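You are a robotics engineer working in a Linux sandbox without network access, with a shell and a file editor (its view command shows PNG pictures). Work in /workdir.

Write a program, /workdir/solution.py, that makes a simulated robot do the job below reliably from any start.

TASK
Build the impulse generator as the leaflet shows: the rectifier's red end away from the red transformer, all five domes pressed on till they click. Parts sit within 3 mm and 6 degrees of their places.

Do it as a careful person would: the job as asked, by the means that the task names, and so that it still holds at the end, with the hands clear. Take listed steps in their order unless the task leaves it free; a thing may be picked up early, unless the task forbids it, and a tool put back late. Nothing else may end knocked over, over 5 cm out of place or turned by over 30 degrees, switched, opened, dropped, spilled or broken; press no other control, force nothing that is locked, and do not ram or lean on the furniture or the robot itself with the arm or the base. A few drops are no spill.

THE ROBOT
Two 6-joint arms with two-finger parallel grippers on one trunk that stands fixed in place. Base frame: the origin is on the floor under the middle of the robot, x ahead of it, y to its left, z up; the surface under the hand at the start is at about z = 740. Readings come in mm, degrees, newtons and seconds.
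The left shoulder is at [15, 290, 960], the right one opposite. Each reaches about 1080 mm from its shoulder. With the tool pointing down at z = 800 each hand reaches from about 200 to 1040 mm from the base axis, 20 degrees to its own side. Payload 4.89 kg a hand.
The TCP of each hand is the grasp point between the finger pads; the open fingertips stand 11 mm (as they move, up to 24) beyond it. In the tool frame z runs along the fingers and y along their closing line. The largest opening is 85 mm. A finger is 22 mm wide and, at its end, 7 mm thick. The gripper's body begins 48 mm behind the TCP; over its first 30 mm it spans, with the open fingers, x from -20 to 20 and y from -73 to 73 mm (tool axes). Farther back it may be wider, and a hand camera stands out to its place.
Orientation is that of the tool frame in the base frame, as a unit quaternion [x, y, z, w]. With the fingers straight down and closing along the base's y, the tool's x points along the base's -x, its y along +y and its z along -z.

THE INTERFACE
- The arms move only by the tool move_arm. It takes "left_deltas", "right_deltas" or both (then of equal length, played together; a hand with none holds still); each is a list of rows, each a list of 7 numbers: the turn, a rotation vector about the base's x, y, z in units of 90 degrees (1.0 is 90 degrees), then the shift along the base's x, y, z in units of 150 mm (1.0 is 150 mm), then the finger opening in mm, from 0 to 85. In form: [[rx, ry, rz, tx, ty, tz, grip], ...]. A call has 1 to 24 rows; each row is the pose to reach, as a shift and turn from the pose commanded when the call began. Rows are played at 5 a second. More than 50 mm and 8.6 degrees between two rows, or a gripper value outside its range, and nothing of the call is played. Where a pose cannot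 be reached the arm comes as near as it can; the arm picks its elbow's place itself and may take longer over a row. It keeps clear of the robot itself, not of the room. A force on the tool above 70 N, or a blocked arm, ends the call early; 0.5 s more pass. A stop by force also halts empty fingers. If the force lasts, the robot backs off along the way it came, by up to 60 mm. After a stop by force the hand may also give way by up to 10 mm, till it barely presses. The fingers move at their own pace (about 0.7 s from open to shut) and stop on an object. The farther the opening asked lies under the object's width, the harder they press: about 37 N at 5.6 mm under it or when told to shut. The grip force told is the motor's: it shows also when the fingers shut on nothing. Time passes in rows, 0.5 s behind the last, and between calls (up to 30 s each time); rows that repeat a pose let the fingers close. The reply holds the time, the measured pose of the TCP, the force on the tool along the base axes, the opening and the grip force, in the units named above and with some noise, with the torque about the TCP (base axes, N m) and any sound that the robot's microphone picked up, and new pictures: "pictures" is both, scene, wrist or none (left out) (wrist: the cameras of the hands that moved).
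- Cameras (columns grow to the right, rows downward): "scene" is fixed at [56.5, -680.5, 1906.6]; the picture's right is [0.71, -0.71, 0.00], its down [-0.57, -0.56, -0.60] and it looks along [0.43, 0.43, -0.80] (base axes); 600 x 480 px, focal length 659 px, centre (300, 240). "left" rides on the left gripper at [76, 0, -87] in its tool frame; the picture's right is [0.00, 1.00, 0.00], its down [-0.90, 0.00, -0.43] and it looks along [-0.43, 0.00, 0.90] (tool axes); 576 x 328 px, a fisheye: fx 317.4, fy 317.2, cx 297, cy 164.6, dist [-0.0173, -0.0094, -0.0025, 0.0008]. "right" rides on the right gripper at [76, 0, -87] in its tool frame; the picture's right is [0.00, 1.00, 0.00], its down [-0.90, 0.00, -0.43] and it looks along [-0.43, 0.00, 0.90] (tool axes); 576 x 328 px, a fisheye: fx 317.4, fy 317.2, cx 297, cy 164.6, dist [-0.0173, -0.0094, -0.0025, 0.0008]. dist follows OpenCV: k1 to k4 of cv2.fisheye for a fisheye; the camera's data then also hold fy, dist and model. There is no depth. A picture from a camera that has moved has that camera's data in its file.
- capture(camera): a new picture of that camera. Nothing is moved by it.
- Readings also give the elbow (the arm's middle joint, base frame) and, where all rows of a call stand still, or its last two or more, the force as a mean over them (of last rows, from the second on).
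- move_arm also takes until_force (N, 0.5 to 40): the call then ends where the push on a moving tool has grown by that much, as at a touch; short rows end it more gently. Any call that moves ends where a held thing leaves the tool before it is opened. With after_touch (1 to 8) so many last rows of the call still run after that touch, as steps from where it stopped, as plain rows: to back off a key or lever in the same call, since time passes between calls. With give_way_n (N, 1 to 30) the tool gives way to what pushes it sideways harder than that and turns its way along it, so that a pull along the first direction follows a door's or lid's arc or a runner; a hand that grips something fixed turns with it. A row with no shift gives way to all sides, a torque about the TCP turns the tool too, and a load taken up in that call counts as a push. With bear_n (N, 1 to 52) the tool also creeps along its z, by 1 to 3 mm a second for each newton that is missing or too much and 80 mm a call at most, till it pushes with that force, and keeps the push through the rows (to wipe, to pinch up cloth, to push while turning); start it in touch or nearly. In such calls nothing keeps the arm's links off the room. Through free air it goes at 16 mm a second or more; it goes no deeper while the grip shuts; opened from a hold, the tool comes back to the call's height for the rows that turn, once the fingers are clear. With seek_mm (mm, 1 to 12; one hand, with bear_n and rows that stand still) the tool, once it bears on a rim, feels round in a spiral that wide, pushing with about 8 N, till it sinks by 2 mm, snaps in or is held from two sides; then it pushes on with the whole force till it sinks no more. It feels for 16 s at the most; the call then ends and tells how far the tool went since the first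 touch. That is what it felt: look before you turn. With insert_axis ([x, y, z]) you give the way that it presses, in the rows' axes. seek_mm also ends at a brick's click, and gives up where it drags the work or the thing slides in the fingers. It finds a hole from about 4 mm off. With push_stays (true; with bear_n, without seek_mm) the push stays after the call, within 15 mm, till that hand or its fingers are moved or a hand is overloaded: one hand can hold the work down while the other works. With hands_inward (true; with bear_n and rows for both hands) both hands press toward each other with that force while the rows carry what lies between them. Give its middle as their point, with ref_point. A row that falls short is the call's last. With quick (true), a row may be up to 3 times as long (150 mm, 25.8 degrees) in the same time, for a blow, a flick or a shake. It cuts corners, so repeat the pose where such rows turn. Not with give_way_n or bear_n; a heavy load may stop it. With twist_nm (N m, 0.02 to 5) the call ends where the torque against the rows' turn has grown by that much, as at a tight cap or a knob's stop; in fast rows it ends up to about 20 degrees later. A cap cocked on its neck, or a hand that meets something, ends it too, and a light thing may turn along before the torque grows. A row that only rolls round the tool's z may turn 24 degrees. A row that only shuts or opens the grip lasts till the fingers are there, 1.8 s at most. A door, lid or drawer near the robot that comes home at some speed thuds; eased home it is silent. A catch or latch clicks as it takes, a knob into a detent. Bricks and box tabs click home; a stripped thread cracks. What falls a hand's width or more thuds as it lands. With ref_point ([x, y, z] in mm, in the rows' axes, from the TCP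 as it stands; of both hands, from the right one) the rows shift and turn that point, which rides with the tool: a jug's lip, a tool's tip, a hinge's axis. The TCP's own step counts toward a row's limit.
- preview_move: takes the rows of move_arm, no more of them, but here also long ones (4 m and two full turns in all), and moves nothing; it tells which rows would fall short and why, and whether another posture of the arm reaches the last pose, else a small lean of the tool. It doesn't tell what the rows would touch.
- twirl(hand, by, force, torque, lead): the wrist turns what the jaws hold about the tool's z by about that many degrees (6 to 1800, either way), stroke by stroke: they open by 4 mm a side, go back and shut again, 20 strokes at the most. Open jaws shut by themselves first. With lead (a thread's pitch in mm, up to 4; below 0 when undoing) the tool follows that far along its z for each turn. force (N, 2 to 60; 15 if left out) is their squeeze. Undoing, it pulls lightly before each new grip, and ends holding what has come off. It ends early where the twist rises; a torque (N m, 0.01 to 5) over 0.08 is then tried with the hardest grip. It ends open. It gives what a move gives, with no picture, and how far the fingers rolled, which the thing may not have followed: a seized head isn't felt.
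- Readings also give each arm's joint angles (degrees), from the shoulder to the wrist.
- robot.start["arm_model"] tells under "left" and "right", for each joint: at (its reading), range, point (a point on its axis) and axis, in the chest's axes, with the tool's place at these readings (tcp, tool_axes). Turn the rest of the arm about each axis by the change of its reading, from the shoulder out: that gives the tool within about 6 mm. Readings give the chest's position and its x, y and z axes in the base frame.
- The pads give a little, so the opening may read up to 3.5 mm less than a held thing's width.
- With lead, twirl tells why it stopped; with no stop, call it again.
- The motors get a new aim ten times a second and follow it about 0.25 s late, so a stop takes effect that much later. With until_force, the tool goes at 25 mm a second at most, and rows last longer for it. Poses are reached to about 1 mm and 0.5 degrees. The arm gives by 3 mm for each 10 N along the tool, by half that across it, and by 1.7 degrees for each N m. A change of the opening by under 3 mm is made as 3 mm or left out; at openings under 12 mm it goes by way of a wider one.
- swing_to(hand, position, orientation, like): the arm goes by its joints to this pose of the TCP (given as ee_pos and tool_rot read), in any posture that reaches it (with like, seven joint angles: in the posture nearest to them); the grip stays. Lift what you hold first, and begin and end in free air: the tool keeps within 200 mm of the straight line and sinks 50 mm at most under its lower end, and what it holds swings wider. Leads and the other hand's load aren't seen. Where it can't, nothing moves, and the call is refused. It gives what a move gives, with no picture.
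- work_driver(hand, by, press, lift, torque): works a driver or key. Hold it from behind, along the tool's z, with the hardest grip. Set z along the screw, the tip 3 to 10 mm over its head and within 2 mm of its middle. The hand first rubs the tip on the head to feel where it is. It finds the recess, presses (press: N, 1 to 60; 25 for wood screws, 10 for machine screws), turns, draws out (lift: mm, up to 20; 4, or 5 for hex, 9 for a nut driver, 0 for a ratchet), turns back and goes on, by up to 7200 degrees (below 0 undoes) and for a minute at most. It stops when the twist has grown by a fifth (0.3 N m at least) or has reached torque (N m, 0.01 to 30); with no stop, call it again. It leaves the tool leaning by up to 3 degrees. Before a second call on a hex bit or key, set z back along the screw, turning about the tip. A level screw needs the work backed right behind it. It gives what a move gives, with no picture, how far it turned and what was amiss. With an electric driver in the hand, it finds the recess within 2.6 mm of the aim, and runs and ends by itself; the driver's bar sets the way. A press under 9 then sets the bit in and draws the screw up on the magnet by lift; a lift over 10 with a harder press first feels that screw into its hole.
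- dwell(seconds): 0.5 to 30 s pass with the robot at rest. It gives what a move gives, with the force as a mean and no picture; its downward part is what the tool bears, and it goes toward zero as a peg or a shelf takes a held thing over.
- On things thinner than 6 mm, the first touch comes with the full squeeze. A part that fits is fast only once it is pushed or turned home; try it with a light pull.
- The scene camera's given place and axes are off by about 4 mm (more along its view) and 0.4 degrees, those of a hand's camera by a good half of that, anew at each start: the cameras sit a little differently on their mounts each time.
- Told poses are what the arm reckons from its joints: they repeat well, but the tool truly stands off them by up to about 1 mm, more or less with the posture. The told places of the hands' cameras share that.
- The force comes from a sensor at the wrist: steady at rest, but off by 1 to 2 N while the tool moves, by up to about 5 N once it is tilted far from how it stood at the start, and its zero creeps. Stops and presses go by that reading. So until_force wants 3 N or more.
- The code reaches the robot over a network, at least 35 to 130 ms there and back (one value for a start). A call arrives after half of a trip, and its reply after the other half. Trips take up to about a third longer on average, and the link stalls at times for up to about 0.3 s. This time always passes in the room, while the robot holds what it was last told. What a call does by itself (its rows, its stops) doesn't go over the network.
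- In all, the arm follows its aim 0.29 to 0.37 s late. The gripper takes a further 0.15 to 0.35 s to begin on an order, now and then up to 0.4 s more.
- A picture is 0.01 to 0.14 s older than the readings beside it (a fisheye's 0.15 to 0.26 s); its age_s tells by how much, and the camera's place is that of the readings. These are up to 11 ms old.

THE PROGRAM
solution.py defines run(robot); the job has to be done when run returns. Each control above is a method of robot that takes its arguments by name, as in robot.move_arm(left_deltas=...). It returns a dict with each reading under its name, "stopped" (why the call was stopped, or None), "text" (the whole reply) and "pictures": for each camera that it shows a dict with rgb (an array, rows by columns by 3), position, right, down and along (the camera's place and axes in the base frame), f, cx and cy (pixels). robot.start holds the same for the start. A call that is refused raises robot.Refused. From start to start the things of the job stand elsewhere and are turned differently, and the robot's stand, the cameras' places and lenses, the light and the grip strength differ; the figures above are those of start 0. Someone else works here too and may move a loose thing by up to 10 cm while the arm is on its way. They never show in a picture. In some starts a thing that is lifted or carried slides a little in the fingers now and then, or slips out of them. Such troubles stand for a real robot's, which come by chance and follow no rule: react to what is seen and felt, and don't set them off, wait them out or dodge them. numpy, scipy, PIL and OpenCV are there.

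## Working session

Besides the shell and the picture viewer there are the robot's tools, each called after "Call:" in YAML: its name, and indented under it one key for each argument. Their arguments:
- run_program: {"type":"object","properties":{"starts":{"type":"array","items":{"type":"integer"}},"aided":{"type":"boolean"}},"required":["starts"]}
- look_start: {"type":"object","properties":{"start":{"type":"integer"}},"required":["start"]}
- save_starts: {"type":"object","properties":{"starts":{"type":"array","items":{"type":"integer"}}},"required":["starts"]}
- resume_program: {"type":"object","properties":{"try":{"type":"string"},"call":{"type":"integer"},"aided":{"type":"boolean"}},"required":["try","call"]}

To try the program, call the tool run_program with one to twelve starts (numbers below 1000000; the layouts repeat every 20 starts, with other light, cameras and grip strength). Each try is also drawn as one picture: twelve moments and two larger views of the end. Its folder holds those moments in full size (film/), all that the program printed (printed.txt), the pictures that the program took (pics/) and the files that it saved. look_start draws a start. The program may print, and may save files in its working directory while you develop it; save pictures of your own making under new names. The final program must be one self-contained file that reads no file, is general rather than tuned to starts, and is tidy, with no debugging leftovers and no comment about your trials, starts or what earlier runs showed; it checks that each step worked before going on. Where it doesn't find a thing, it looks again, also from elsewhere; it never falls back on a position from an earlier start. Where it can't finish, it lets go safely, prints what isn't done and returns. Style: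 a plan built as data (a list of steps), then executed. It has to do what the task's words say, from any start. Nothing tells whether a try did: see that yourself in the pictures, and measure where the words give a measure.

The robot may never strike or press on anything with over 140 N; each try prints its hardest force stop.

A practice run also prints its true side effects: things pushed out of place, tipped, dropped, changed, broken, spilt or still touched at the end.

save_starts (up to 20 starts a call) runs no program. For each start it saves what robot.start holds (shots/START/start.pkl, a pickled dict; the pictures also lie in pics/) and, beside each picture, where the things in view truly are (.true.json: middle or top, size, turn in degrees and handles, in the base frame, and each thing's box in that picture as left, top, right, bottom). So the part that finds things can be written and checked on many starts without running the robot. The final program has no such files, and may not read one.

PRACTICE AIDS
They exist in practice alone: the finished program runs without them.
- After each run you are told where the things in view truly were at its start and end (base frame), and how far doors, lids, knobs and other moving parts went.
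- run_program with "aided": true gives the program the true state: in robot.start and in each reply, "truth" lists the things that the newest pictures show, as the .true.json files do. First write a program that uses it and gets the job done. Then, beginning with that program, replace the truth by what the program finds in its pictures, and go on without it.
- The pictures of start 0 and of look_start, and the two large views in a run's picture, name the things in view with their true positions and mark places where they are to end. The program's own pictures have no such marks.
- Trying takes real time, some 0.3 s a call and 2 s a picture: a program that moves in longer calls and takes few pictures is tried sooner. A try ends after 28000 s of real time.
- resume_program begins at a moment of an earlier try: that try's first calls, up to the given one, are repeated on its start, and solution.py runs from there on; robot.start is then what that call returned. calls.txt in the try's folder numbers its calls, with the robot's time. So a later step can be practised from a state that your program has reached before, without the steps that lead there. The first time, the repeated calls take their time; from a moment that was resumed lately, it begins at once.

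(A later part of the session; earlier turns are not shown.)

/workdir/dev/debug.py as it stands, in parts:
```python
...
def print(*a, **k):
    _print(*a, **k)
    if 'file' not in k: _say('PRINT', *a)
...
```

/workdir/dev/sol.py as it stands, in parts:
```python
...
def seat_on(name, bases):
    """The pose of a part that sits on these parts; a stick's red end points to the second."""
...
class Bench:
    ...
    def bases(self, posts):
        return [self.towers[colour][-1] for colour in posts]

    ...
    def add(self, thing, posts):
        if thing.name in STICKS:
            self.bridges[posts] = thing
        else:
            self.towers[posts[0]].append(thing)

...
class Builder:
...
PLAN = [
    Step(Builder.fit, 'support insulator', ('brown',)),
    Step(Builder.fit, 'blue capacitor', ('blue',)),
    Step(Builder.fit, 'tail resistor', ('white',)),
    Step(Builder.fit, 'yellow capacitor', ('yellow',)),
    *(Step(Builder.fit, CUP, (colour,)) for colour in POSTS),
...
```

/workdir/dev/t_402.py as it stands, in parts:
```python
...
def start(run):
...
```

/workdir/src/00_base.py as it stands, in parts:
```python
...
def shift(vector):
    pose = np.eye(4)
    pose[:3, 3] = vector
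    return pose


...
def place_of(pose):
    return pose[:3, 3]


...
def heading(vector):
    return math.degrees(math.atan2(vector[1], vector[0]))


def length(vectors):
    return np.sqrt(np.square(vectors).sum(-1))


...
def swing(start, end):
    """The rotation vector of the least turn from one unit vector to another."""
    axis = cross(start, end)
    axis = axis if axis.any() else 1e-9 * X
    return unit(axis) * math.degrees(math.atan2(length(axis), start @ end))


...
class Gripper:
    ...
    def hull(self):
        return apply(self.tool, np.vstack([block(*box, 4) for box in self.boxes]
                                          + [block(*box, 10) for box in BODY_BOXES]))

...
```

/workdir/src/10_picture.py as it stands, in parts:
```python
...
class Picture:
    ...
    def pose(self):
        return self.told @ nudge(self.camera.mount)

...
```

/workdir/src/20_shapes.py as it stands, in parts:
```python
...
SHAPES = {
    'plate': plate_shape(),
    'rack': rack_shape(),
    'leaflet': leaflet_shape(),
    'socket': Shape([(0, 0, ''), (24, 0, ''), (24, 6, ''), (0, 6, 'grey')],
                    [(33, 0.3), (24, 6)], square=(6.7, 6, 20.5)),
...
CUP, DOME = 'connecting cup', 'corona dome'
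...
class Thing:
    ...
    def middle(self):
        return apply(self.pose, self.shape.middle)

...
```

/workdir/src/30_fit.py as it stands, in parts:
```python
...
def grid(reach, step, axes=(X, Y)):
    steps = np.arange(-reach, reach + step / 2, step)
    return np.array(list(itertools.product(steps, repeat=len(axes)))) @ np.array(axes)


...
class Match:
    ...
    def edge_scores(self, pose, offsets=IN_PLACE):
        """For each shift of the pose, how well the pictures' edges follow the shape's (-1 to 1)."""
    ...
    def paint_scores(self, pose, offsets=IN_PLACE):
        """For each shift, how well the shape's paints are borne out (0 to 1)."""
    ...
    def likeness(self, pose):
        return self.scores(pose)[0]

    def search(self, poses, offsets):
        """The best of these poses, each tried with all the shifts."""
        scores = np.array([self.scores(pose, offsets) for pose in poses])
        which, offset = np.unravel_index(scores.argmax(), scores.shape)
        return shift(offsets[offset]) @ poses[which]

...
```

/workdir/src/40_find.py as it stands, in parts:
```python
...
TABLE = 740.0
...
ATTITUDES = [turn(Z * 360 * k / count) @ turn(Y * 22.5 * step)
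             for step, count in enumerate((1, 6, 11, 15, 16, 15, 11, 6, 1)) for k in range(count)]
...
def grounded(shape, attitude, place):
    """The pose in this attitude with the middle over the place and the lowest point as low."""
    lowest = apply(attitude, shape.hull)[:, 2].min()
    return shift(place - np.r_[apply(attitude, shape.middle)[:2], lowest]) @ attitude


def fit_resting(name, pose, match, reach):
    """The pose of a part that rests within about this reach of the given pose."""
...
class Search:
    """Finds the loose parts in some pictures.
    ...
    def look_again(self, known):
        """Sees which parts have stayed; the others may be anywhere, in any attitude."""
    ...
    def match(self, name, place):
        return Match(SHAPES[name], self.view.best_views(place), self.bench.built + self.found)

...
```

View /workdir/pics/m.png

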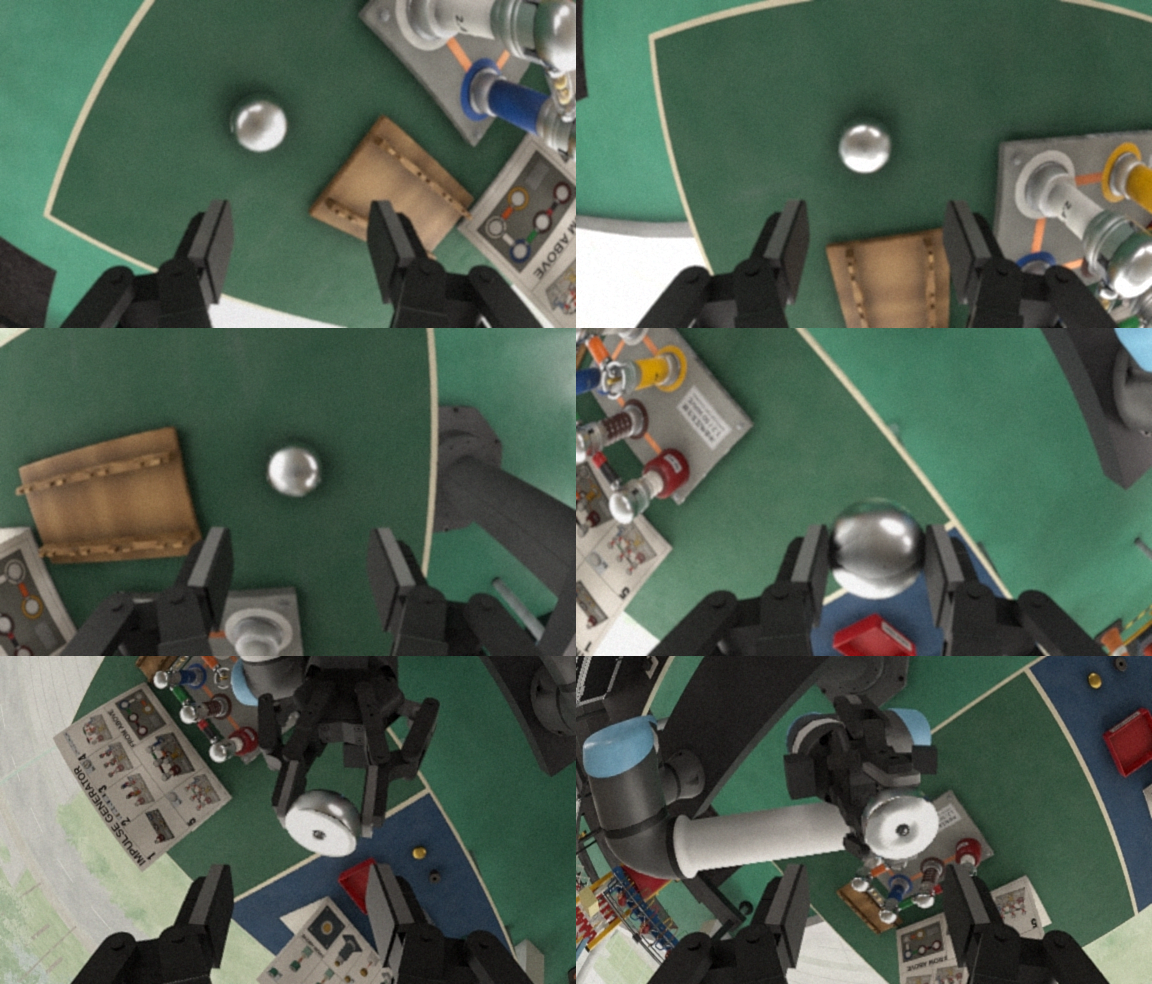

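```bash
cd /workdir; cat src/20_shapes.py | sed -n 1,317p
```

```text
# ------------------------------------------------------------------ the kit

def ring(radius, height, spacing=1.6):
    """Points on a circle about the z axis, each with its direction, as rows of six."""
    count = 4 * math.ceil(math.pi * radius / spacing / 2)
    angles = (np.arange(count) + 0.5) * 2 * math.pi / count
    cos, sin = np.cos(angles), np.sin(angles)
    return np.column_stack([radius * cos, radius * sin, height + 0 * cos, -sin, cos, 0 * cos])


def line(start, end, spacing=1.6, margin=0.0):
    start, end = np.array(start, float), np.array(end, float)
    way, span = unit(end - start), length(end - start) - 2 * margin
    count = math.ceil(span / spacing)
    steps = margin + (np.arange(count) + 0.5) * span / count
    return np.column_stack([start + steps[:, None] * way, np.tile(way, (count, 1))])


def frame_of(half_x, half_y, height, spacing):
    corners = [(half_x * a, half_y * b, height) for a, b in ((1, 1), (-1, 1), (-1, -1), (1, -1))]
    return np.vstack([line(corners[k - 1], corners[k], spacing, 4) for k in range(4)])


def moved(curve, pose):
    return np.column_stack([apply(pose, curve[:, :3]), curve[:, 3:] @ pose[:3, :3].T])


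def fourfold(*curves):
    return np.vstack([moved(curve, turn(Z * 90 * k)) for curve in curves for k in range(4)])


def square_hole(half):
    return fourfold(line((half, -half, 0), (half, half, 0), 1.0, 0.7))


def arc(radius, middle, half_height, angles, paint):
    return [(radius * math.cos(math.radians(a)), middle + half_height * math.sin(math.radians(a)),
             paint) for a in angles]


class Shape:
    """A turned part. Its outline runs from the foot's middle to the top's as (r, z, paint).

    It may have a square stud (half width, foot, top), four slots (half width, floor, rim,
    inner radius), another shape that shows through it, and curves on its sole.
    """

    def __init__(self, outline, creases, square=None, slots=None, inside=None, sole=()):
        self.outline = np.array([point[:2] for point in outline], float)
        self.square, self.slots, self.inside, self.sole = square, slots, inside, sole
        self.radius = self.outline[:, 0].max()
        self.foot, self.top = self.outline[:, 1].min(), self.outline[:, 1].max()
        curves = [np.zeros((0, 6))] + [ring(*crease) for crease in creases]
        if square:
            half, foot, self.top = square
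            curves.append(fourfold(line((half, -half, self.top), (half, half, self.top), 0.6, 0.7),
                                   line((half, -half, foot), (half, half, foot), 0.6, 0.7),
                                   line((half, half, foot), (half, half, self.top), 0.6, 0.7)))
        if slots:
            half, floor, rim, inner = slots
            near, far = (math.sqrt(r * r - half * half) for r in (inner, self.radius))
            curves = [curve[~self.in_slot(curve[:, :3], 0.5)] for curve in curves]
            for side in (-half, half):
                curves.append(fourfold(line((near, side, rim), (far, side, rim), 0.4, 0.5),
                                       line((near, side, floor), (near, side, rim), 1.2, 1),
                                       line((far, side, floor), (far, side, rim), 1.2, 1)))
        self.creases = np.vstack(curves)
        self.middle = Z * (self.foot + self.top) / 2
        size = int(4 * (self.top - self.foot)) + 9, int(4 * self.radius) + 9
        section = np.zeros(size, np.uint8)
        cv2.fillPoly(section, [np.rint(4 * (self.outline - (0, self.foot - 1))).astype(int)], 1)
        self.section = cv2.erode(section, np.ones((5, 5), np.uint8))
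        pieces = [(line((*start[:2], 0), (*end[:2], 0)), end[2])
                  for start, end in zip(outline, outline[1:])]
        self.rims = np.vstack([piece[:, [0, 1, 4, 3]] * (1, 1, 1, -1) for piece, _ in pieces])
        self.rim_paints = [paint for piece, paint in pieces for _ in piece]
        self.paints = sorted({'grey' if paint == 'metal' else paint for paint in self.rim_paints
                              if paint} | set(inside.paints if inside else ()))

    def in_slot(self, points, margin=0.0):
        half, floor, _, inner = self.slots
        across = np.abs(points[..., :2])
        return ((across.min(-1) < half + margin) & (across.max(-1) > inner / 2)
                & (points[..., 2] > floor - margin))

    def contains(self, points):
        rows = np.clip(np.rint(4 * (points[..., 2] - self.foot + 1)), 0, len(self.section) - 1)
        columns = np.minimum(np.rint(4 * length(points[..., :2])), self.section.shape[1] - 1)
        solid = self.section[rows.astype(int), columns.astype(int)] > 0
        if self.slots:
            solid &= ~self.in_slot(points, 0.4)
        if self.square:
            half, foot, top = self.square
            solid |= ((np.abs(points[..., :2]).max(-1) < half - 0.3)
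                      & (points[..., 2] > foot - 1) & (points[..., 2] < top - 0.3))
        return solid

    def unhidden(self, points, eye):
        """Which of the shape's own points the eye sees."""
        steps = np.geomspace(1, 90, 36)[:, None, None]
        return ~self.contains(points + steps * unit(eye - points)).any(0)

    def hides(self, points, eye):
        """Which points lie behind the cylinder round the shape."""
        rays = eye - points + 1e-6
        ends = (np.array([[self.foot], [self.outline[:, 1].max()]]) - points[:, 2]) / rays[:, 2]
        enter, leave = np.maximum(ends.min(0), 0), np.minimum(ends.max(0), 1)
        share = np.clip(-(points * rays)[:, :2].sum(1) / length(rays[:, :2]) ** 2, enter, leave)
        return (enter < leave) & (length((points + share[:, None] * rays)[:, :2]) < self.radius + 1)

    def edges(self, eye):
        """The creases and the contour as seen from the eye, all in the part's own frame."""
        r, z, out, up = self.rims[self.rims[:, 2] > 0.1].T
        cos = (r - up * (eye[2] - z) / out) / (length(eye[:2]) + 1e-6)
        r, z, out, up, cos = (v[np.abs(cos) < 1] for v in (r, z, out, up, cos))
        curves = [self.creases, *(self.sole if unit(eye)[2] < 0.3 else ())]
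        for sign in (-1, 1):
            angle = math.atan2(eye[1], eye[0]) + sign * np.arccos(cos)
            points = np.column_stack([r * np.cos(angle), r * np.sin(angle), z])
            normals = np.column_stack([out * np.cos(angle), out * np.sin(angle), up])
            contour = np.column_stack([points, unit(np.cross(normals, eye - points))])
            curves.append(contour[~self.in_slot(points)] if self.slots else contour)
        curves = np.vstack(curves)
        curves = curves[self.unhidden(curves[:, :3], eye)]
        return np.vstack([curves, self.inside.edges(eye)]) if self.inside else curves

    @cached_property
    def skin(self):
        """Points on the surface, their normals and their paints."""
        points, normals, paints = [], [], []
        for (r, z, out, up), paint in zip(self.rims[::2], self.rim_paints[::2]):
            around = ring(max(r, 0.1), z, 3.5)[:, :3]
            if self.slots:
                around = around[~self.in_slot(around)]
            points.append(around)
            normals.append(out * unit(around * (1, 1, 0)) + up * Z)
            paints += [paint] * len(around)
        return np.vstack(points), np.vstack(normals), np.array(paints)

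    @cached_property
    def hull(self):
        return np.vstack([self.skin[0], self.creases[::2, :3]])

    def patches(self, eye, up):
        """The painted surface points that face the eye, and their paints.

        Metal looks grey where it faces up; elsewhere it mirrors the table.
        """
        points, normals, paints = self.skin
        paints = np.where(paints == 'metal', np.where(normals @ up > 0.6, 'grey', ''), paints)
        facing = ((normals * unit(eye - points)).sum(1) > 0.45) & (paints != '')
        facing[facing] = self.unhidden(points[facing], eye)
        both = [(points[facing], paints[facing])]
        if self.inside:
            both.append(self.inside.patches(eye, up))
        return tuple(np.concatenate(lists) for lists in zip(*both))


class DomeShape(Shape):
    """A smooth cap on a short cylinder: its contour is that of an ellipsoid."""

    def __init__(self, radius=21, skirt=9, top=24):
        self.axes, self.centre = np.array([radius, radius, top - skirt], float), skirt * Z
        super().__init__([(0, 0, ''), (radius, 0, 'metal')]
                         + arc(radius, skirt, top - skirt, range(0, 91, 15), 'metal'),
                         [(radius, 0)], sole=[ring(3.6, 0, 0.8)])

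    def edges(self, eye):
        toward = (eye - self.centre) / self.axes
        near = 1 / length(toward)
        contour = moved(ring(math.sqrt(1 - near * near), near, 0.06), turn(swing(Z, unit(toward))))
        contour = contour * np.tile(self.axes, 2) + np.r_[self.centre, 0, 0, 0]
        contour[:, 3:] = unit(contour[:, 3:])
        rest = super().edges(eye)
        contour = contour[contour[:, 2] > self.centre[2]]
        return np.vstack([contour[self.unhidden(contour[:, :3], eye)],
                          rest[rest[:, 2] < self.centre[2]]])


class Board:
    """A flat-sided thing: a rim that shows on the sides away from the eye, marks and a hull."""

    def __init__(self, rim, marks, hull):
        self.rim, self.marks, self.hull = rim, np.vstack([np.zeros((0, 6)), *marks]), hull

    def edges(self, eye):
        outward = np.cross(self.rim[:, 3:], Z)
        return np.vstack([self.marks, self.rim[((eye - self.rim[:, :3]) * outward).sum(1) < 0]])

    def hides(self, points, eye):
        return np.zeros(len(points), bool)


def column_shape(paint, radius):
    outline = [(0, 0, ''), (20, 0, 'metal'), (20, 18, 'metal'), (radius, 18, ''),
               (radius, 76, paint), (17, 76, ''), (17.1, 84, 'metal'), (0, 84, 'metal')]
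    return Shape(outline, [(20, 0), (20.2, 18), (17, 76), (17.1, 84)], square=(4.9, 84, 94),
                 sole=[square_hole(7.5)])


def stick_shape(*bands, inside=None):
    """A stick along z; the bands give the paint up to each height of its barrel."""
    ball = arc(4.25, 41.4, 4.25, range(-50, 91, 20), 'grey')
    tail = [(r, -z, paint) for r, z, paint in ball[::-1]]
    barrel = [(9, z, paint) for z, paint in bands]
    outline = tail + [(2.6, -27.1, ''), (8.4, -27.1, '')] + barrel + [(2.6, 27.1, '')] + ball
    return Shape(outline, [(8.4, -27.1)] + [(9, z) for z, _ in bands], inside=inside)


# The plate's frame lies in the middle of its top face.
PLATE_HALF, PLATE_THICK = (95, 150), 14
POSTS = {'red': (50, 105), 'brown': (50, 0), 'blue': (50, -105),
         'white': (-55, -105), 'yellow': (-55, 0)}
TRACKS = [('red', 'brown'), ('brown', 'blue'), ('blue', 'white'), ('white', 'yellow')]


def post(colour, height=0.0):
    return np.array([*POSTS[colour], height], float)


def plate_shape():
    marks = [moved(ring(33, 0.3, 2.5), shift(post(colour))) for colour in list(POSTS)[1:]]
    for first, second in TRACKS:
        side = 4.5 * np.cross(Z, unit(post(second) - post(first)))
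        marks += [line(post(first, 0.2) + sign * side, post(second, 0.2) + sign * side, 2.5, 36)
                  for sign in (-1, 1)]
    x, y = PLATE_HALF
    return Board(frame_of(x, y, 0, 6), marks, block((-x, -y, 0), (x, y, 0), 4))


def rack_shape():
    rails = [block((-95, side - 3.5, 12), (95, side + 3.5, 28), 4) for side in (-35, 35)]
    board = block((-95, -55, 8), (95, 55, 8), 4)
    return Board(frame_of(95, 55, 8, 4), [], np.vstack([board, *rails]))


def leaflet_shape(half=210, run=143, rise=265):
    """A tent; its frame lies in the middle of the front foot. The hull's margin grows upward."""
    corners = [(0, -half, 0), (0, half, 0), (run, half, rise), (run, -half, rise)]
    shares = np.linspace(0, 1, 34)
    face = [block((x, -half - 30, z), (x, half + 30, z), 9)
            for x, z in zip(run * shares - np.minimum(24 * shares - 2, 10), rise * shares)]
    sides = [block((run * s, y, rise * s), (run * (2 - s), y, rise * s), 9)
             for s in shares for y in (-half - 30, half + 30)]
    return Board(np.zeros((0, 6)), [line(corners[k - 1], corners[k], 5, 4) for k in range(4)],
                 np.vstack(face + sides))


SPARK_BALLS = Shape([point for middle in (-8, 8)
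                     for point in arc(5.3, middle, 5.3, range(-90, 91, 30), 'pale brass')], [])
SHAPES = {
    'plate': plate_shape(),
    'rack': rack_shape(),
    'leaflet': leaflet_shape(),
    'socket': Shape([(0, 0, ''), (24, 0, ''), (24, 6, ''), (0, 6, 'grey')],
                    [(33, 0.3), (24, 6)], square=(6.7, 6, 20.5)),
    'transformer': Shape([(0, 0, ''), (32, 0, ''), (32, 4, ''), (30, 4, ''), (30, 42, 'red'),
                          (25, 48, 'red'), (15, 48, 'red'), (15, 82, ''), (17, 82, ''),
                          (17.1, 90, ''), (0, 90, 'grey')],
                         [(17, 82), (17.1, 90)], square=(4.9, 90, 100)),
    'support insulator': column_shape('brown', 18),
    'blue capacitor': column_shape('blue', 18),
    'tail resistor': column_shape('grey', 13),
    'yellow capacitor': column_shape('yellow', 18),
    'connecting cup': Shape([(0, 0, ''), (21, 0, 'metal'), (21.1, 26, 'metal'), (17.8, 26, 'metal'),
                             (17.8, 13, ''), (2.9, 13, 'metal'), (2.9, 32.5, 'brass'),
                             (1.8, 34, 'brass'), (0, 34, 'brass')],
                            [(21.2, 26), (17.8, 26)], slots=(4.6, 13, 26, 17.8),
                            sole=[ring(21, 0), square_hole(5.7)]),
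    'rectifier stick': stick_shape((-21, 'grey'), (10, 'black'), (27.3, 'red')),
    'green resistor': stick_shape((-21, 'grey'), (21, 'green'), (27.1, 'grey')),
    'spark gap tube': stick_shape((-21, 'grey'), (21, 'glass'), (27.1, 'grey'), inside=SPARK_BALLS),
    'orange resistor': stick_shape((-21, 'grey'), (21, 'orange'), (27.1, 'grey')),
    'corona dome': DomeShape(),
}
COLUMNS = ('yellow capacitor', 'blue capacitor', 'support insulator', 'tail resistor')
STICKS = ('rectifier stick', 'green resistor', 'orange resistor', 'spark gap tube')
CUP, DOME = 'connecting cup', 'corona dome'
WIDTHS = {**dict.fromkeys(COLUMNS, 36.0), 'tail resistor': 34.0, CUP: 42.0, DOME: 42.0,
          **dict.fromkeys(STICKS, 18.0)}
WAISTS = {**dict.fromkeys(COLUMNS, [(9, 40), (47, 36)]),    # heights and widths for a side grip
          'tail resistor': [(9, 40), (47, 26)],
          CUP: [(13, 42), (20, 42), (6, 42)], DOME: [(4.5, 42)]}


@dataclass(eq=False)
class Thing:
    name: str
    pose: np.ndarray

    @property
    def shape(self):
        return SHAPES[self.name]

    @property
    def middle(self):
        return apply(self.pose, self.shape.middle)

    @property
    def hull(self):
        return apply(self.pose, self.shape.hull)

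    @property
    def fallen(self):
        """Whether a round part stands anything but level."""
        return self.name not in STICKS and self.pose[2, 2] < 0.9999

    @property
    def toppled(self):
        """Whether it has fallen so far that one hand can't set it upright."""
        return self.fallen and self.pose[2, 2] < 0.7

    def hides(self, points, eye):
        to_own = inverse(self.pose)
        return self.shape.hides(apply(to_own, points), apply(to_own, eye))
```

```bash
cd /workdir; cat src/70_bench.py; sed -n 95,250p src/60_plan.py; ls runs/028_start432/pics/*.png | sed 's/.*\///' | sort -n | tr '\n' ' ' | sed 's/_left.png/L/g; s/_right.png/R/g'
```

```text
# ------------------------------------------------------------------ the bench

SEATS = {'socket': 6.0, 'transformer': 90.6, **dict.fromkeys(COLUMNS, 84.6), CUP: 26.0}
STICK_SEAT = 19.0           # a stick's axis over the foot of its cups
KIT = Counter({**dict.fromkeys(COLUMNS + STICKS, 1), CUP: 5, DOME: 5})


def seat_on(name, bases):
    """The pose of a part that sits on these parts; a stick's red end points to the second."""
    if name in STICKS:
        first, second = (place_of(base.pose) for base in bases)
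        middle = (first + second) / 2 + Z * STICK_SEAT
        return shift(middle) @ turn(Z * heading(second - first)) @ LYING
    return bases[0].pose @ shift(Z * SEATS[bases[0].name])


def rests(thing, spot):
    """The ways to put a part down here, each as the poses that take up the same room.

    What has toppled stays so, but lies across the table, which suits either wrist.
    """
    if thing.toppled:
        attitude = turn(Z * -heading(thing.pose[:3, 2])) @ thing.pose
        return [[grounded(thing.shape, turn(Z * yaw) @ attitude, spot)] for yaw in (-90, 90)]
    poses = [shift(spot) @ turn(Z * yaw) for yaw in range(0, 360, 30)]
    if thing.name in STICKS:
        return [[pose @ shift(Z * 9) @ LYING @ turn(Z * spin) for spin in range(-36, 37, 18)]
                for pose in poses]
    return [poses]


class Bench:
    """What is known of the things on the table."""

    def __init__(self, plate, table, leaflet, rack):
        self.plate, self.table, self.leaflet, self.rack = plate, table, leaflet, rack
        self.clutter = Clutter(table)
        self.towers = {colour: [Thing('transformer' if colour == 'red' else 'socket',
                                      plate.pose @ shift(post(colour)))] for colour in POSTS}
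        self.bridges, self.loose, self.clicked = {}, [], set()
        self.grippers = []                      # of a hand that holds a part up for the other
        self.barred = []                        # places that the fingertips didn't get to
        self.tried_in_vain = []                 # places where a part seemed to be but wasn't

    @property
    def built(self):
        return sum(self.towers.values(), list(self.bridges.values()))

    @property
    def wanted(self):
        return KIT - Counter(thing.name for thing in self.built)

    def ground(self, place):
        """The height of what lies under this place: the plate, the rack's board or the table."""
        for thing, half, top in ((self.plate, PLATE_HALF, PLATE_THICK), (self.rack, (95, 55), 8)):
            if thing and (np.abs(apply(inverse(thing.pose), place)[:2]) < half).all():
                return TABLE + top
        return TABLE

    def finished_towers(self):
        """The towers as they will stand, for keeping clear of them."""
        parts, cups = [], {}
        for colour, (base, *_) in self.towers.items():
            for name in (CUP, DOME) if colour == 'red' else (COLUMNS[0], CUP, DOME):
                base = Thing(name, seat_on(name, [base]))
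                parts.append(base)
            cups[colour] = parts[-2]
        return parts + [Thing(STICKS[0], seat_on(STICKS[0], [cups[colour] for colour in track]))
                        for track in TRACKS]

    def bases(self, posts):
        return [self.towers[colour][-1] for colour in posts]

    def has(self, name, posts):
        return posts in self.bridges or self.towers[posts[0]][-1].name == name

    def add(self, thing, posts):
        if thing.name in STICKS:
            self.bridges[posts] = thing
        else:
            self.towers[posts[0]].append(thing)

    def forget(self, name, posts):
        if self.has(name, posts):
            self.bridges.pop(posts) if name in STICKS else self.towers[posts[0]].pop()

    def match(self, thing, pictures, extra=()):
        others = [other for other in (*self.built, *self.loose, *self.grippers, *extra)
                  if other is not thing and other.name != 'socket']
        return Match(thing.shape, pictures, others)

    def locate_top(self, colour, picture, held):
        """Sees where the top part of a tower stands within its play."""
        top = self.towers[colour][-1]
        match, offsets = self.match(top, [picture], [held]), grid(3, 0.5)
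        to_post = apply(self.plate.pose, post(colour)) - place_of(top.pose)
        pose = shift(to_post * (1, 1, 0)) @ top.pose
        scores = match.edge_scores(pose, offsets) - 0.02 * length(offsets)
        top.pose = match.refine(shift(offsets[scores.argmax()]) @ pose, (1.2, 1.2, 0, 0, 0, 0),
                                reaches=(2, 1.5, 1.5))

    def room(self, without=(), extra=()):
        things = [self.plate, self.leaflet, self.rack, self.clutter, *self.built, *self.loose,
                  *self.grippers, *extra]
        return Room([thing.hull for thing in things if thing and thing not in without], self.barred)

    def parking(self, thing):
        """Poses on the bare table, clear of the towers to come, each with its cost."""
        room = self.room([thing], self.finished_towers())
        spots = block((*self.table[0] + 50, TABLE), (*self.table[1] - 50, TABLE), 12)
        spots = spots[apply(inverse(self.leaflet.pose), spots)[:, 0] < -30]
        heights = room.points[:, 2] - TABLE
        gaps, tall_gaps = (cKDTree(room.points[(heights >= low) & (heights < 150), :2])
                           .query(spots[:, :2])[0] for low in (0, 60))
        costs = (120 / np.clip(gaps, 1, 60) + 300 / np.clip(tall_gaps, 1, 140)
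                 + 80 / np.clip(inside_by(spots[:, :2], self.table), 1, 110)
                 + length(spots - place_of(self.plate.pose)) / 400)
        costs[gaps < thing.shape.radius + 16] = math.inf
        goals = []
        for side in (1, -1) * 5:
            best = np.where(spots[:, 1] * side > 0, costs, math.inf).argmin()
            spot, cost = spots[best], costs[best]
            costs[length(spots - spot) < 60] = math.inf
            for poses in rests(thing, spot) if cost < math.inf else ():
                gap = room.load_gap(Thing(thing.name, poses[0]))
                goals += [(cost + 30 / min(gap, 30) - 1, pose) for pose in poses if gap > 14]
        least = min([cost for cost, _ in goals], default=0)
        return [(cost - least, pose) for cost, pose in goals]


def height_map(points, low, high, floor):
    """The highest of the points over each tile of a rectangle."""
    heights = np.full(np.rint(np.subtract(high, low) / TILE).astype(int) + 1, floor)
    tiles = np.rint((points[:, :2] - low) / TILE).astype(int)
    inside = ((tiles >= 0) & (tiles < heights.shape)).all(1)
    np.maximum.at(heights, tuple(tiles[inside].T), points[inside, 2])
    return heights


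def carrying_heights(hand, goal, room):
    """For each tile, how high the TCP has to be while the loaded hand turns toward the goal."""
    hull = np.vstack([Gripper(np.eye(4), hand.opening).hull, Thing(hand.load.name, hand.hold).hull])
    swept = [hull @ between(hand.aim, goal, share)[:3, :3].T for share in np.linspace(0, 1, 13)]
    depths = grey_dilation(height_map(-np.vstack(swept), (-150, -150), (150, 150), -1000.0), 5)
    return grey_dilation(height_map(room.points, *AREA, TABLE), structure=depths) + 35


def careful_way(hand, goal, room, table):
    """A slow, low way for a load that keeps off the table's edges, so that a fall is harmless."""
    start, heights = hand.aim, carrying_heights(hand, goal, room)
    shares = np.linspace(0, 1, 81)[:, None]
    ends = (1 - shares) * place_of(start)[:2] + shares * place_of(goal)[:2]
    curves = ends + 4 * shares * (1 - shares) * block((-280, -280), (280, 280), 20)[:, None]
    tiles = np.rint((np.clip(curves, *AREA) - AREA[0]) / TILE).astype(int)
    inward = inside_by(curves, table)
    needs = np.maximum(heights[tiles[..., 0], tiles[..., 1]], CRUISE * (inward < -25))
    fall, brink = (needs - heights.min()) / 30, np.maximum(160 - inward, 0) / 80
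    risks = (1 + fall ** 2) * (1 + brink ** 2) + (np.maximum(70 - inward, 0) / 12) ** 2
    best = (risks[:, 1:] * length(np.diff(curves, axis=1))).sum(1).argmin()
    curve, needs = curves[best], needs[best]
    needs[[0, -1]] = np.maximum(needs[[0, -1]], (start[2, 3], goal[2, 3]))
    profile = (needs - 3 * np.maximum(length(curve - curve[:, None]) - 10, 0)).max(1)

    def pose(x, y, z, share):
        turned = between(start, goal, share)
        return shift((x, y, z) - place_of(turned)) @ turned

    knots = np.column_stack([curve, profile, shares])
    if not all(room.lets_pass(hand, pose(*knot)) for knot in knots[2::3]):
        return []
    knots = np.vstack([(*place_of(start), 0), knots, (*place_of(goal), 1)])
    steps = np.diff(knots, axis=0) * (1, 1, 1, turn_between(start, goal))
    rows = np.cumsum([0, *np.maximum(length(steps[:, :3]) / 13, steps[:, 3] / 2.3)])
    stops = np.linspace(0, rows[-1], math.ceil(rows[-1]) + 1)[1:]
    return [pose(*stop) for stop in zip(*(np.interp(stops, rows, column) for column in knots.T))]


def stick_grips(thing):
    width = WIDTHS[thing.name]
    for yaw, lean, roll, along, bite in itertools.product(
            (0, 180), range(-36, 37, 12), range(-36, 37, 12),
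            (-32, -26, -18, -9, 0, 9, 18, 26, 32), (7, 4.5, 2)):
        frame = thing.pose @ inverse(LYING) @ shift(X * along) @ turn(X * roll)
        tool = frame @ tool_pose((0, 0, 0), yaw, lean) @ shift(Z * (bite - fingertip(width)))
        yield (along / 12) ** 2 + ((7 - bite) / 2.5) ** 2, tool, width


def top_grips(thing):
    width = WIDTHS[thing.name]
    frame = shift(place_of(thing.pose)) @ turn(swing(Z, thing.pose[:3, 2]))
    for yaw, lean in itertools.product(range(-150, 151, 10), (-24, -12, 0, 8, 16, 24, 32)):
        slant = math.radians(abs(lean))
        lowest = fingertip(width) * math.cos(slant) + 11 * math.sin(slant)
        height = 75 if thing.name in COLUMNS else lowest + (6 if thing.name == CUP else 2)
        yield 0.0, frame @ tool_pose(Z * height, yaw, lean), width


def offering_lean(hold):
    """The tool's lean that shows a toppled part's top to the other hand, if there is one."""
    upright = math.degrees(math.atan2(-hold[0, 2], -hold[2, 2])) % 360
    top_is_free = apply(inverse(hold), Z * 14)[2] < 30
    return min(upright - 5, 142) if top_is_free and 85 < upright < 183 else None


def toppled_grips(thing):
    """Those are cheap with which the top can be turned upward for the other hand."""
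    for (rank, (waist, width)), yaw, lean, bite in itertools.product(
            enumerate(WAISTS[thing.name]), range(0, 360, 12), range(0, 360, 10), (12, 8, 4)):
        grip = tool_pose(Z * waist, yaw, lean) @ shift(Z * (bite - fingertip(width)))
        if (thing.pose @ grip)[2, 2] < -0.75:
            offer = offering_lean(inverse(grip))
            cost = (((lean - offer) / 20) ** 2 if offer else 9) + ((12 - bite) / 5) ** 2
            yield cost + 3 * (rank > 0), thing.pose @ grip, width


def grips(thing):
    """The tool poses that would grip the part, as (cost, pose, the part's width there)."""
    kind = stick_grips if thing.name in STICKS else toppled_grips if thing.toppled else top_grips
    return kind(thing)


def alike(name, pose):
    """The poses in which the part does as well as in this one."""
    if name in STICKS:
        ends = (0,) if name == 'rectifier stick' else (0, 180)
        return [pose @ turn(X * end) @ turn(Z * spin)
                for end in ends for spin in range(-48, 49, 12)]
    return [pose @ turn(Z * yaw) for yaw in range(0, 360, 10 if name == DOME else 90)]


@dataclass
class Choice:
    """A hand's pose at one end of a move, with the opening to come or leave with."""
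    cost: float
    hand: Hand = None
    tool: np.ndarray = None
    opening: float = None
    width: float = None


def full_strain(hand, tool):
    """The strain at this pose, but infinite too if the hand can't rise from it."""
    strain = hand.strain(tool)
    stuck = strain < math.inf and hand.strain(at_height(tool, CRUISE)) == math.inf
    return math.inf if stuck else strain


def choose_release(hand, width, hold, goals, room, limit=math.inf, leeway=0.0):
    """The best way to bring a part that is held so to one of the goals (cost, pose)."""
    best, to_tool = Choice(limit), inverse(hold)
    options = [(cost + full_strain(hand, goal @ to_tool), goal @ to_tool)
               for cost, goal in goals if cost < limit]
    for cost, tool in sorted(options, key=lambda option: option[0]):
        if cost >= best.cost:
            break
        squeeze, opening = room.entry(hand, tool, width, leeway)
        if cost + squeeze < best.cost:
            best = Choice(cost + squeeze, hand, tool, opening, width)
    return best


def choose_grip(hands, thing, room, goals=None, ready=None):
    """The best grip on the part, with which it can be brought to one of the goals if any.

    A ready hand is over the part already and would rather not turn.
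    """
    options = []
    for (cost, tool, width), hand in itertools.product(grips(thing), hands):
        if ready:
            cost += angle_between(tool, hand.aim) / 100 if hand is ready else 2
        options.append((cost + full_strain(hand, tool), hand, tool, width))
    best, tried = Choice(30.0), 0
    for cost, hand, tool, width in sorted(options, key=lambda option: option[0]):
        if cost >= best.cost or (best.hand and tried > 40):
            break
        squeeze, opening = room.entry(hand, tool, width)
        cost += squeeze
        if goals and cost < best.cost:
            hold, tried = inverse(tool) @ thing.pose, tried + 1
            release = choose_release(hand, width, hold, goals, room, best.cost - cost)
            cost += release.cost if release.hand else math.inf
        if cost < best.cost and room.route(hand, hover(tool)):
            best = Choice(cost, hand, tool, opening, width)
    return best


000L 000R 000_scene.png 005L 008L 010L 013L 015L 018L 021R 024R 026R 029R 031R 034R 038L 040L 043L 047R 049R 052R 055R 057R 067R 076R 080L 083L 093L 102L 106R 108R 117R 125R 129L 136L 144L 147L 155L 163L 166L 175L 183L 186L 193L 202L 204L 212L 221L 224R 232R 239R 248R 250R 261L 263L 265L 267L 269L 271L 275R 277R 279R 281R 283R 285R 289L 291L 295R 303R 312R 315L 323L 331L 333L 340L 349L 352R 354R 363R 371R 374L 376L 385L 393L 396R 399R 406R 414R 416R 419R 426R 434R 437R 440R 448R 456R 468R 470R 478R 486R 499L 501L 511L 514L 516L 518L 520L 522L 525R 527R 529R 531R 533R 535R 539R 542L 544L 547R 549R 551R 559R 567R 579R 581R 589R 597R 608R 610R 619R 628R 630R 632R 641R 645L 647L 659L 666L 674L 676L 678L 685L 694L 697L 699L 701L 703L 705L 707L 710R 712R 714R 716R 718R 720R 723L 726L 728L 730L 733R 735R 740L 742L 744L 746L 748L 750L 753R 755R 757R 760R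 762R 764R 767L 769L 771L 773L 775L 778L 780L 785L 787L 789L 791L 793L 795L 798R 800R 802R 804R 806R 808R 811L 813L 816R 820L 822L 827L 829L 831L 833L 835L 837L 840R 842R 844R 846R 848R 850R 853L 856L 859R 862L 864L 869L 871L 873L 875L 877L 879L 882R 884R 886R 888R 890R 892R 895L 901L 903L 905L 907L 909L 911L 914R 916R 918R 920R 922R 924R 927L 929L 931L 933L 936R 942L 944L 946L 948L 950L 952L 955R 957R 959R 961R 963R 965R 968L 970L 973R 976L 980L 982L 984L 986L 988L 990L 993R 995R 997R 999R 1001R 1003R 1006L 1008L 1011R 1014L 1020L 1022L 1024L 1026L 1028L 1030L 1033R 1035R 1037R 1039R 1041R 1043R 1046L 1048L 1051R 1054L 1057R 
```

```bash
cd /workdir/dev; cat > t_432d.py <<'E'
from t_402 import *
b,B,P,fs,mk=start('028_start432'); ims=[]
known=list(B.loose)
print([(t.name,t.middle.round().tolist()) for t in known if t.name==DOME])
for st in PLAN[:-6]:
    if st.action is Builder.fit: B.add(Thing(st.part,seat_on(st.part,B.bases(st.posts))),st.posts)
B.loose=[]; N={int(os.path.basename(f).split('_')[0]):f for f in fs}; S=SHAPES[DOME]
print([(n,N[n][-9:-4],place_of(mk(N[n]).tool).round().tolist()) for n in N if 490<n<612])
print(place_of(B.rack.pose), heading(B.rack.pose[:3,0]))
cv2.imwrite('/workdir/pics/m.png',np.vstack([np.hstack([cv2.imread(N[n]) for n in r]) for r in ((608,610),(619,547),(529,544))]))
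E
python t_432d.py
```

```text
[('corona dome', [578.0, -375.0, 752.0]), ('corona dome', [505.0, -297.0, 752.0]), ('corona dome', [735.0, -343.0, 752.0]), ('corona dome', [442.0, -146.0, 752.0]), ('corona dome', [510.0, -228.0, 752.0])]
[(499, '_left', [511.0, -229.0, 886.0]), (501, '_left', [511.0, -230.0, 887.0]), (511, '_left', [381.0, 399.0, 1051.0]), (514, '_left', [381.0, 130.0, 1051.0]), (516, '_left', [561.0, 130.0, 1051.0]), (518, '_left', [751.0, 130.0, 1051.0]), (520, '_left', [750.0, 400.0, 1051.0]), (522, '_left', [561.0, 399.0, 1052.0]), (525, 'right', [380.0, -398.0, 1050.0]), (527, 'right', [380.0, -129.0, 1050.0]), (529, 'right', [560.0, -129.0, 1050.0]), (531, 'right', [750.0, -129.0, 1049.0]), (533, 'right', [750.0, -399.0, 1050.0]), (535, 'right', [559.0, -398.0, 1050.0]), (539, 'right', [624.0, -152.0, 900.0]), (542, '_left', [721.0, 58.0, 956.0]), (544, '_left', [597.0, 123.0, 902.0]), (547, 'right', [614.0, -38.0, 900.0]), (549, 'right', [578.0, -376.0, 885.0]), (551, 'right', [579.0, -374.0, 885.0]), (559, 'right', [717.0, -82.0, 940.0]), (567, 'right', [695.0, -95.0, 962.0]), (579, 'right', [737.0, -342.0, 884.0]), (581, 'right', [734.0, -342.0, 885.0]), (589, 'right', [613.0, -85.0, 940.0]), (597, 'right', [590.0, -94.0, 963.0]), (608, 'right', [615.0, -167.0, 885.0]), (610, 'right', [633.0, -161.0, 884.0])]
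[ 721.71896451 -234.77319372  740.        ] 2.6704949812595316
```

View /workdir/pics/m.png

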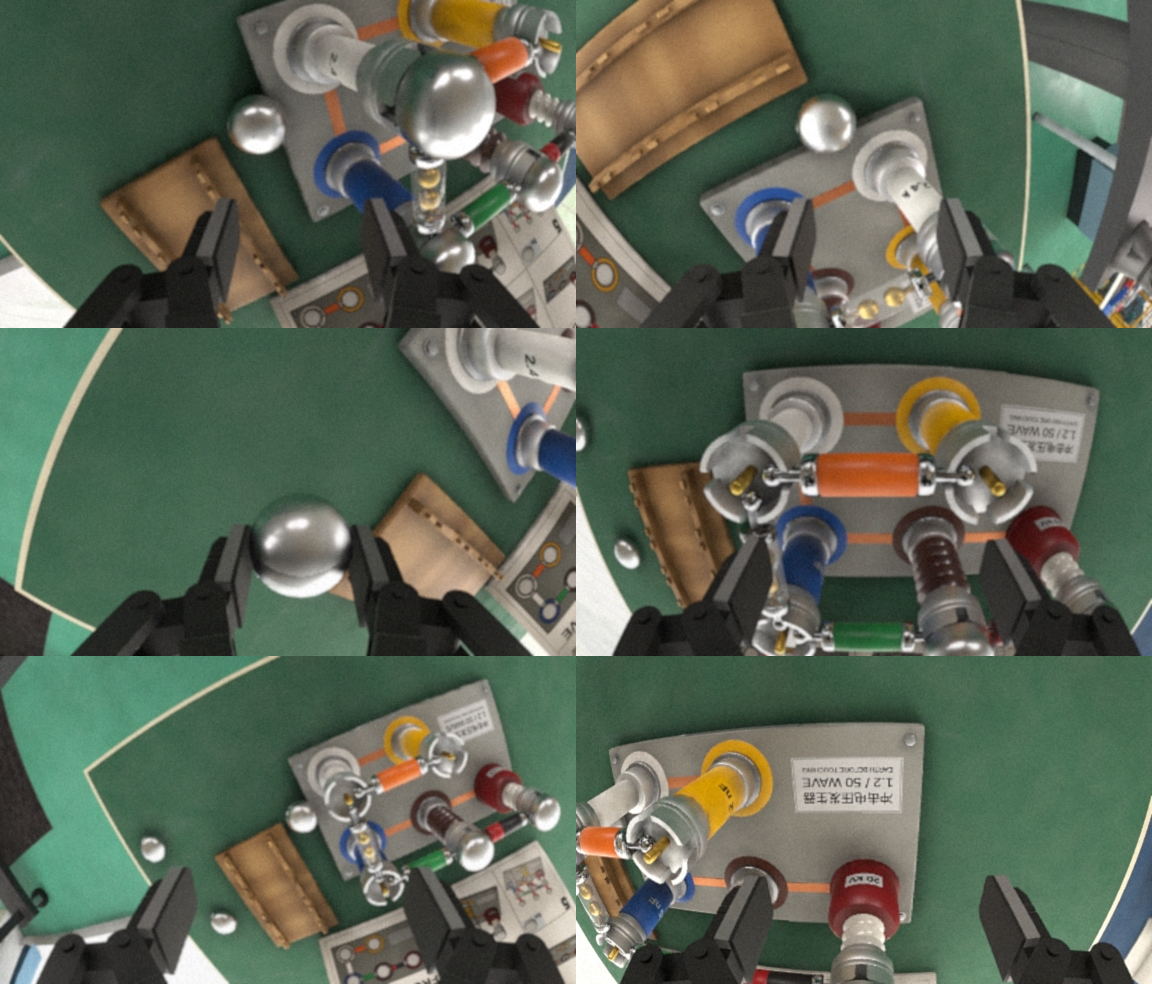

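```bash
cd /workdir/dev; cat > t_432d.py <<'E'
from t_402 import *
b,B,P,fs,mk=start('028_start432'); ims=[]
known=[t for t in B.loose if t.name==DOME and t.middle[1]<-330]
for st in PLAN[:-6]:
    if st.action is Builder.fit: B.add(Thing(st.part,seat_on(st.part,B.bases(st.posts))),st.posts)
B.loose=[]; N={int(os.path.basename(f).split('_')[0]):f for f in fs}; S=SHAPES[DOME]
tilt=lambda p: round(length(swing(Z,p[:3,2])))
for hi in (536,548):
    ps=[mk(N[n]) for n in N if 510<n<hi]
    s=Search(ps,B); s.look_again(known)
    for merit,t in sorted(s.trials,key=lambda t:-t[0])[:14]:
        m=s.match(DOME,t.middle)
        print(round(merit,2),t.middle.round(1),tilt(t.pose),round(t.hull[:,2].min(),1),np.round((m.likeness(t.pose),m.edge_scores(t.pose)[0],m.paint_scores(t.pose)[0]),2))
    print()
for ns,xy in (((608,610),(633,-161)),((630,632),(540,-250)),((676,678),(626,267))):
    ps=[mk(N[n]) for n in ns]
    for p in ps: p.opening=66
    place=np.r_[xy,TABLE]; m=B.match(Thing(DOME,shift(place)),ps); out=[]
    t0=time.time()
    for a in ATTITUDES:
        pose=m.search([grounded(S,a,place)],grid(14,2)); pose=fit_resting(DOME,pose,m,3)
        out.append((m.likeness(pose),pose))
    print(ns,time.time()-t0)
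    seen=set()
    for l,pose in sorted(out,key=lambda o:-o[0]):
        if tilt(pose)//20 in seen: continue
        seen.add(tilt(pose)//20); t=Thing(DOME,pose)
        print('  ',tilt(pose),t.middle.round(1),round(t.hull[:,2].min(),1),np.round((l,m.edge_scores(pose)[0],m.paint_scores(pose)[0]),2))
E
sed -i '1a import time' t_432d.py; python t_432d.py
```

```text
1.15 [ 579.  -375.3  752. ] 0 740.0 [0.  0.  0.2]
1.12 [ 735.3 -342.8  752. ] 0 740.0 [0.  0.  0.2]
1.03 [ 624.4 -153.3  749.7] 160 736.8 [0.71 0.52 0.98]
1.0 [ 623.2 -158.   754.5] 170 742.4 [0.69 0.5  0.95]
0.83 [ 628.2 -155.6  752. ] 0 740.0 [0.57 0.33 0.99]
0.8 [719.5  57.9 766. ] 0 754.0 [0.55 0.32 0.95]
0.76 [595.9 123.5 766. ] 0 754.0 [0.52 0.28 1.  ]
0.72 [ 630.7 -158.3  757.1] 50 733.3 [0.81 0.66 0.99]
0.71 [596.5  76.5 766. ] 0 754.0 [0.49 0.24 0.99]
0.69 [ 631.2 -157.9  756.6] 49 732.9 [0.8  0.65 0.99]
0.69 [ 631.6 -157.4  756.5] 48 732.9 [0.8  0.64 0.99]
0.66 [595.6 125.9 765.2] 158 752.0 [0.45 0.21 1.  ]
0.64 [712.7  62.3 774.1] 43 751.0 [0.58 0.37 0.93]
0.63 [ 631.8 -149.   753.8] 151 739.9 [0.58 0.34 0.98]

1.14 [ 579.  -375.3  752. ] 0 740.0 [0.  0.  0.2]
1.11 [ 735.6 -342.8  752. ] 0 740.0 [0.  0.  0.2]
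0.96 [ 628.2 -156.4  752. ] 0 740.0 [0.66 0.45 0.98]
0.95 [ 621.5 -153.8  755.2] 157 742.0 [0.65 0.45 0.94]
0.95 [ 628.  -155.7  752. ] 0 740.0 [0.65 0.43 0.98]
0.95 [ 621.7 -152.8  756. ] 155 742.6 [0.65 0.45 0.95]
0.82 [710.9  61.4 766. ] 0 754.0 [0.57 0.34 0.93]
0.81 [595.9 123.3 766. ] 0 754.0 [0.56 0.31 1.  ]
0.78 [595.5  83.7 766. ] 0 754.0 [0.54 0.29 1.  ]
0.75 [ 627.2 -160.3  760.3] 57 736.2 [0.7  0.5  0.97]
0.66 [594.2  83.2 766.5] 158 753.4 [0.46 0.21 1.  ]
0.65 [594.2 125.9 765.6] 158 752.5 [0.45 0.2  0.98]
0.65 [594.2 121.7 766.2] 157 752.9 [0.45 0.2  1.  ]
0.63 [592.6 126.7 771.7] 29 751.0 [0.58 0.33 1.  ]

(608, 610) 9.802095890045166
   29 [ 625.9 -157.   761. ] 740.4 [0.87 0.76 0.99]
   64 [ 624.6 -159.5  757.8] 733.7 [0.86 0.75 0.99]
   18 [ 625.2 -151.9  760.2] 742.2 [0.85 0.74 0.99]
   46 [ 625.5 -149.4  758.9] 735.4 [0.83 0.71 0.97]
   170 [ 625.5 -155.   749.5] 737.3 [0.77 0.6  0.99]
   80 [ 620.4 -156.1  761.6] 738.8 [0.76 0.58 0.98]
   151 [ 624.5 -151.6  751.1] 737.3 [0.73 0.58 0.91]
   139 [ 628.  -151.7  751.2] 735.8 [0.71 0.57 0.88]
   119 [ 629.2 -152.5  752.1] 733.9 [0.69 0.49 0.96]
(630, 632) 8.019673585891724
   24 [ 541.5 -254.5  750.7] 731.2 [0.76 0.59 0.99]
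   51 [ 540.2 -246.6  756.9] 733.0 [0.75 0.6  0.95]
   0 [ 540.2 -252.7  752. ] 740.0 [0.74 0.56 0.99]
   69 [ 535.2 -254.5  756.4] 732.6 [0.72 0.56 0.92]
   81 [ 535.1 -250.3  755.4] 732.8 [0.66 0.5  0.88]
   147 [ 540.7 -246.4  746.3] 732.0 [0.64 0.46 0.9 ]
   113 [ 545.  -253.9  748.5] 729.6 [0.61 0.38 0.97]
   128 [ 537.2 -249.1  752.5] 735.5 [0.59 0.39 0.89]
   174 [ 536.4 -253.2  749.2] 737.3 [0.54 0.35 0.85]
(676, 678) 9.13179874420166
   30 [624.  264.6 765.1] 744.2 [0.94 0.89 0.99]
   179 [623.3 268.  751.5] 739.5 [0.9  0.81 0.99]
   47 [620.2 271.8 763.1] 739.6 [0.9  0.81 0.99]
   64 [618.4 269.6 761.8] 737.7 [0.84 0.72 0.98]
   155 [625.6 267.7 754.1] 740.7 [0.81 0.67 0.98]
   80 [617.4 271.2 759.9] 737.2 [0.8  0.65 0.98]
   131 [626.9 265.9 755.4] 738.8 [0.76 0.6  0.97]
   118 [629.1 268.3 755.1] 736.9 [0.73 0.55 0.96]
   0 [624.2 262.2 752. ] 740.0 [0.7  0.52 0.95]
```

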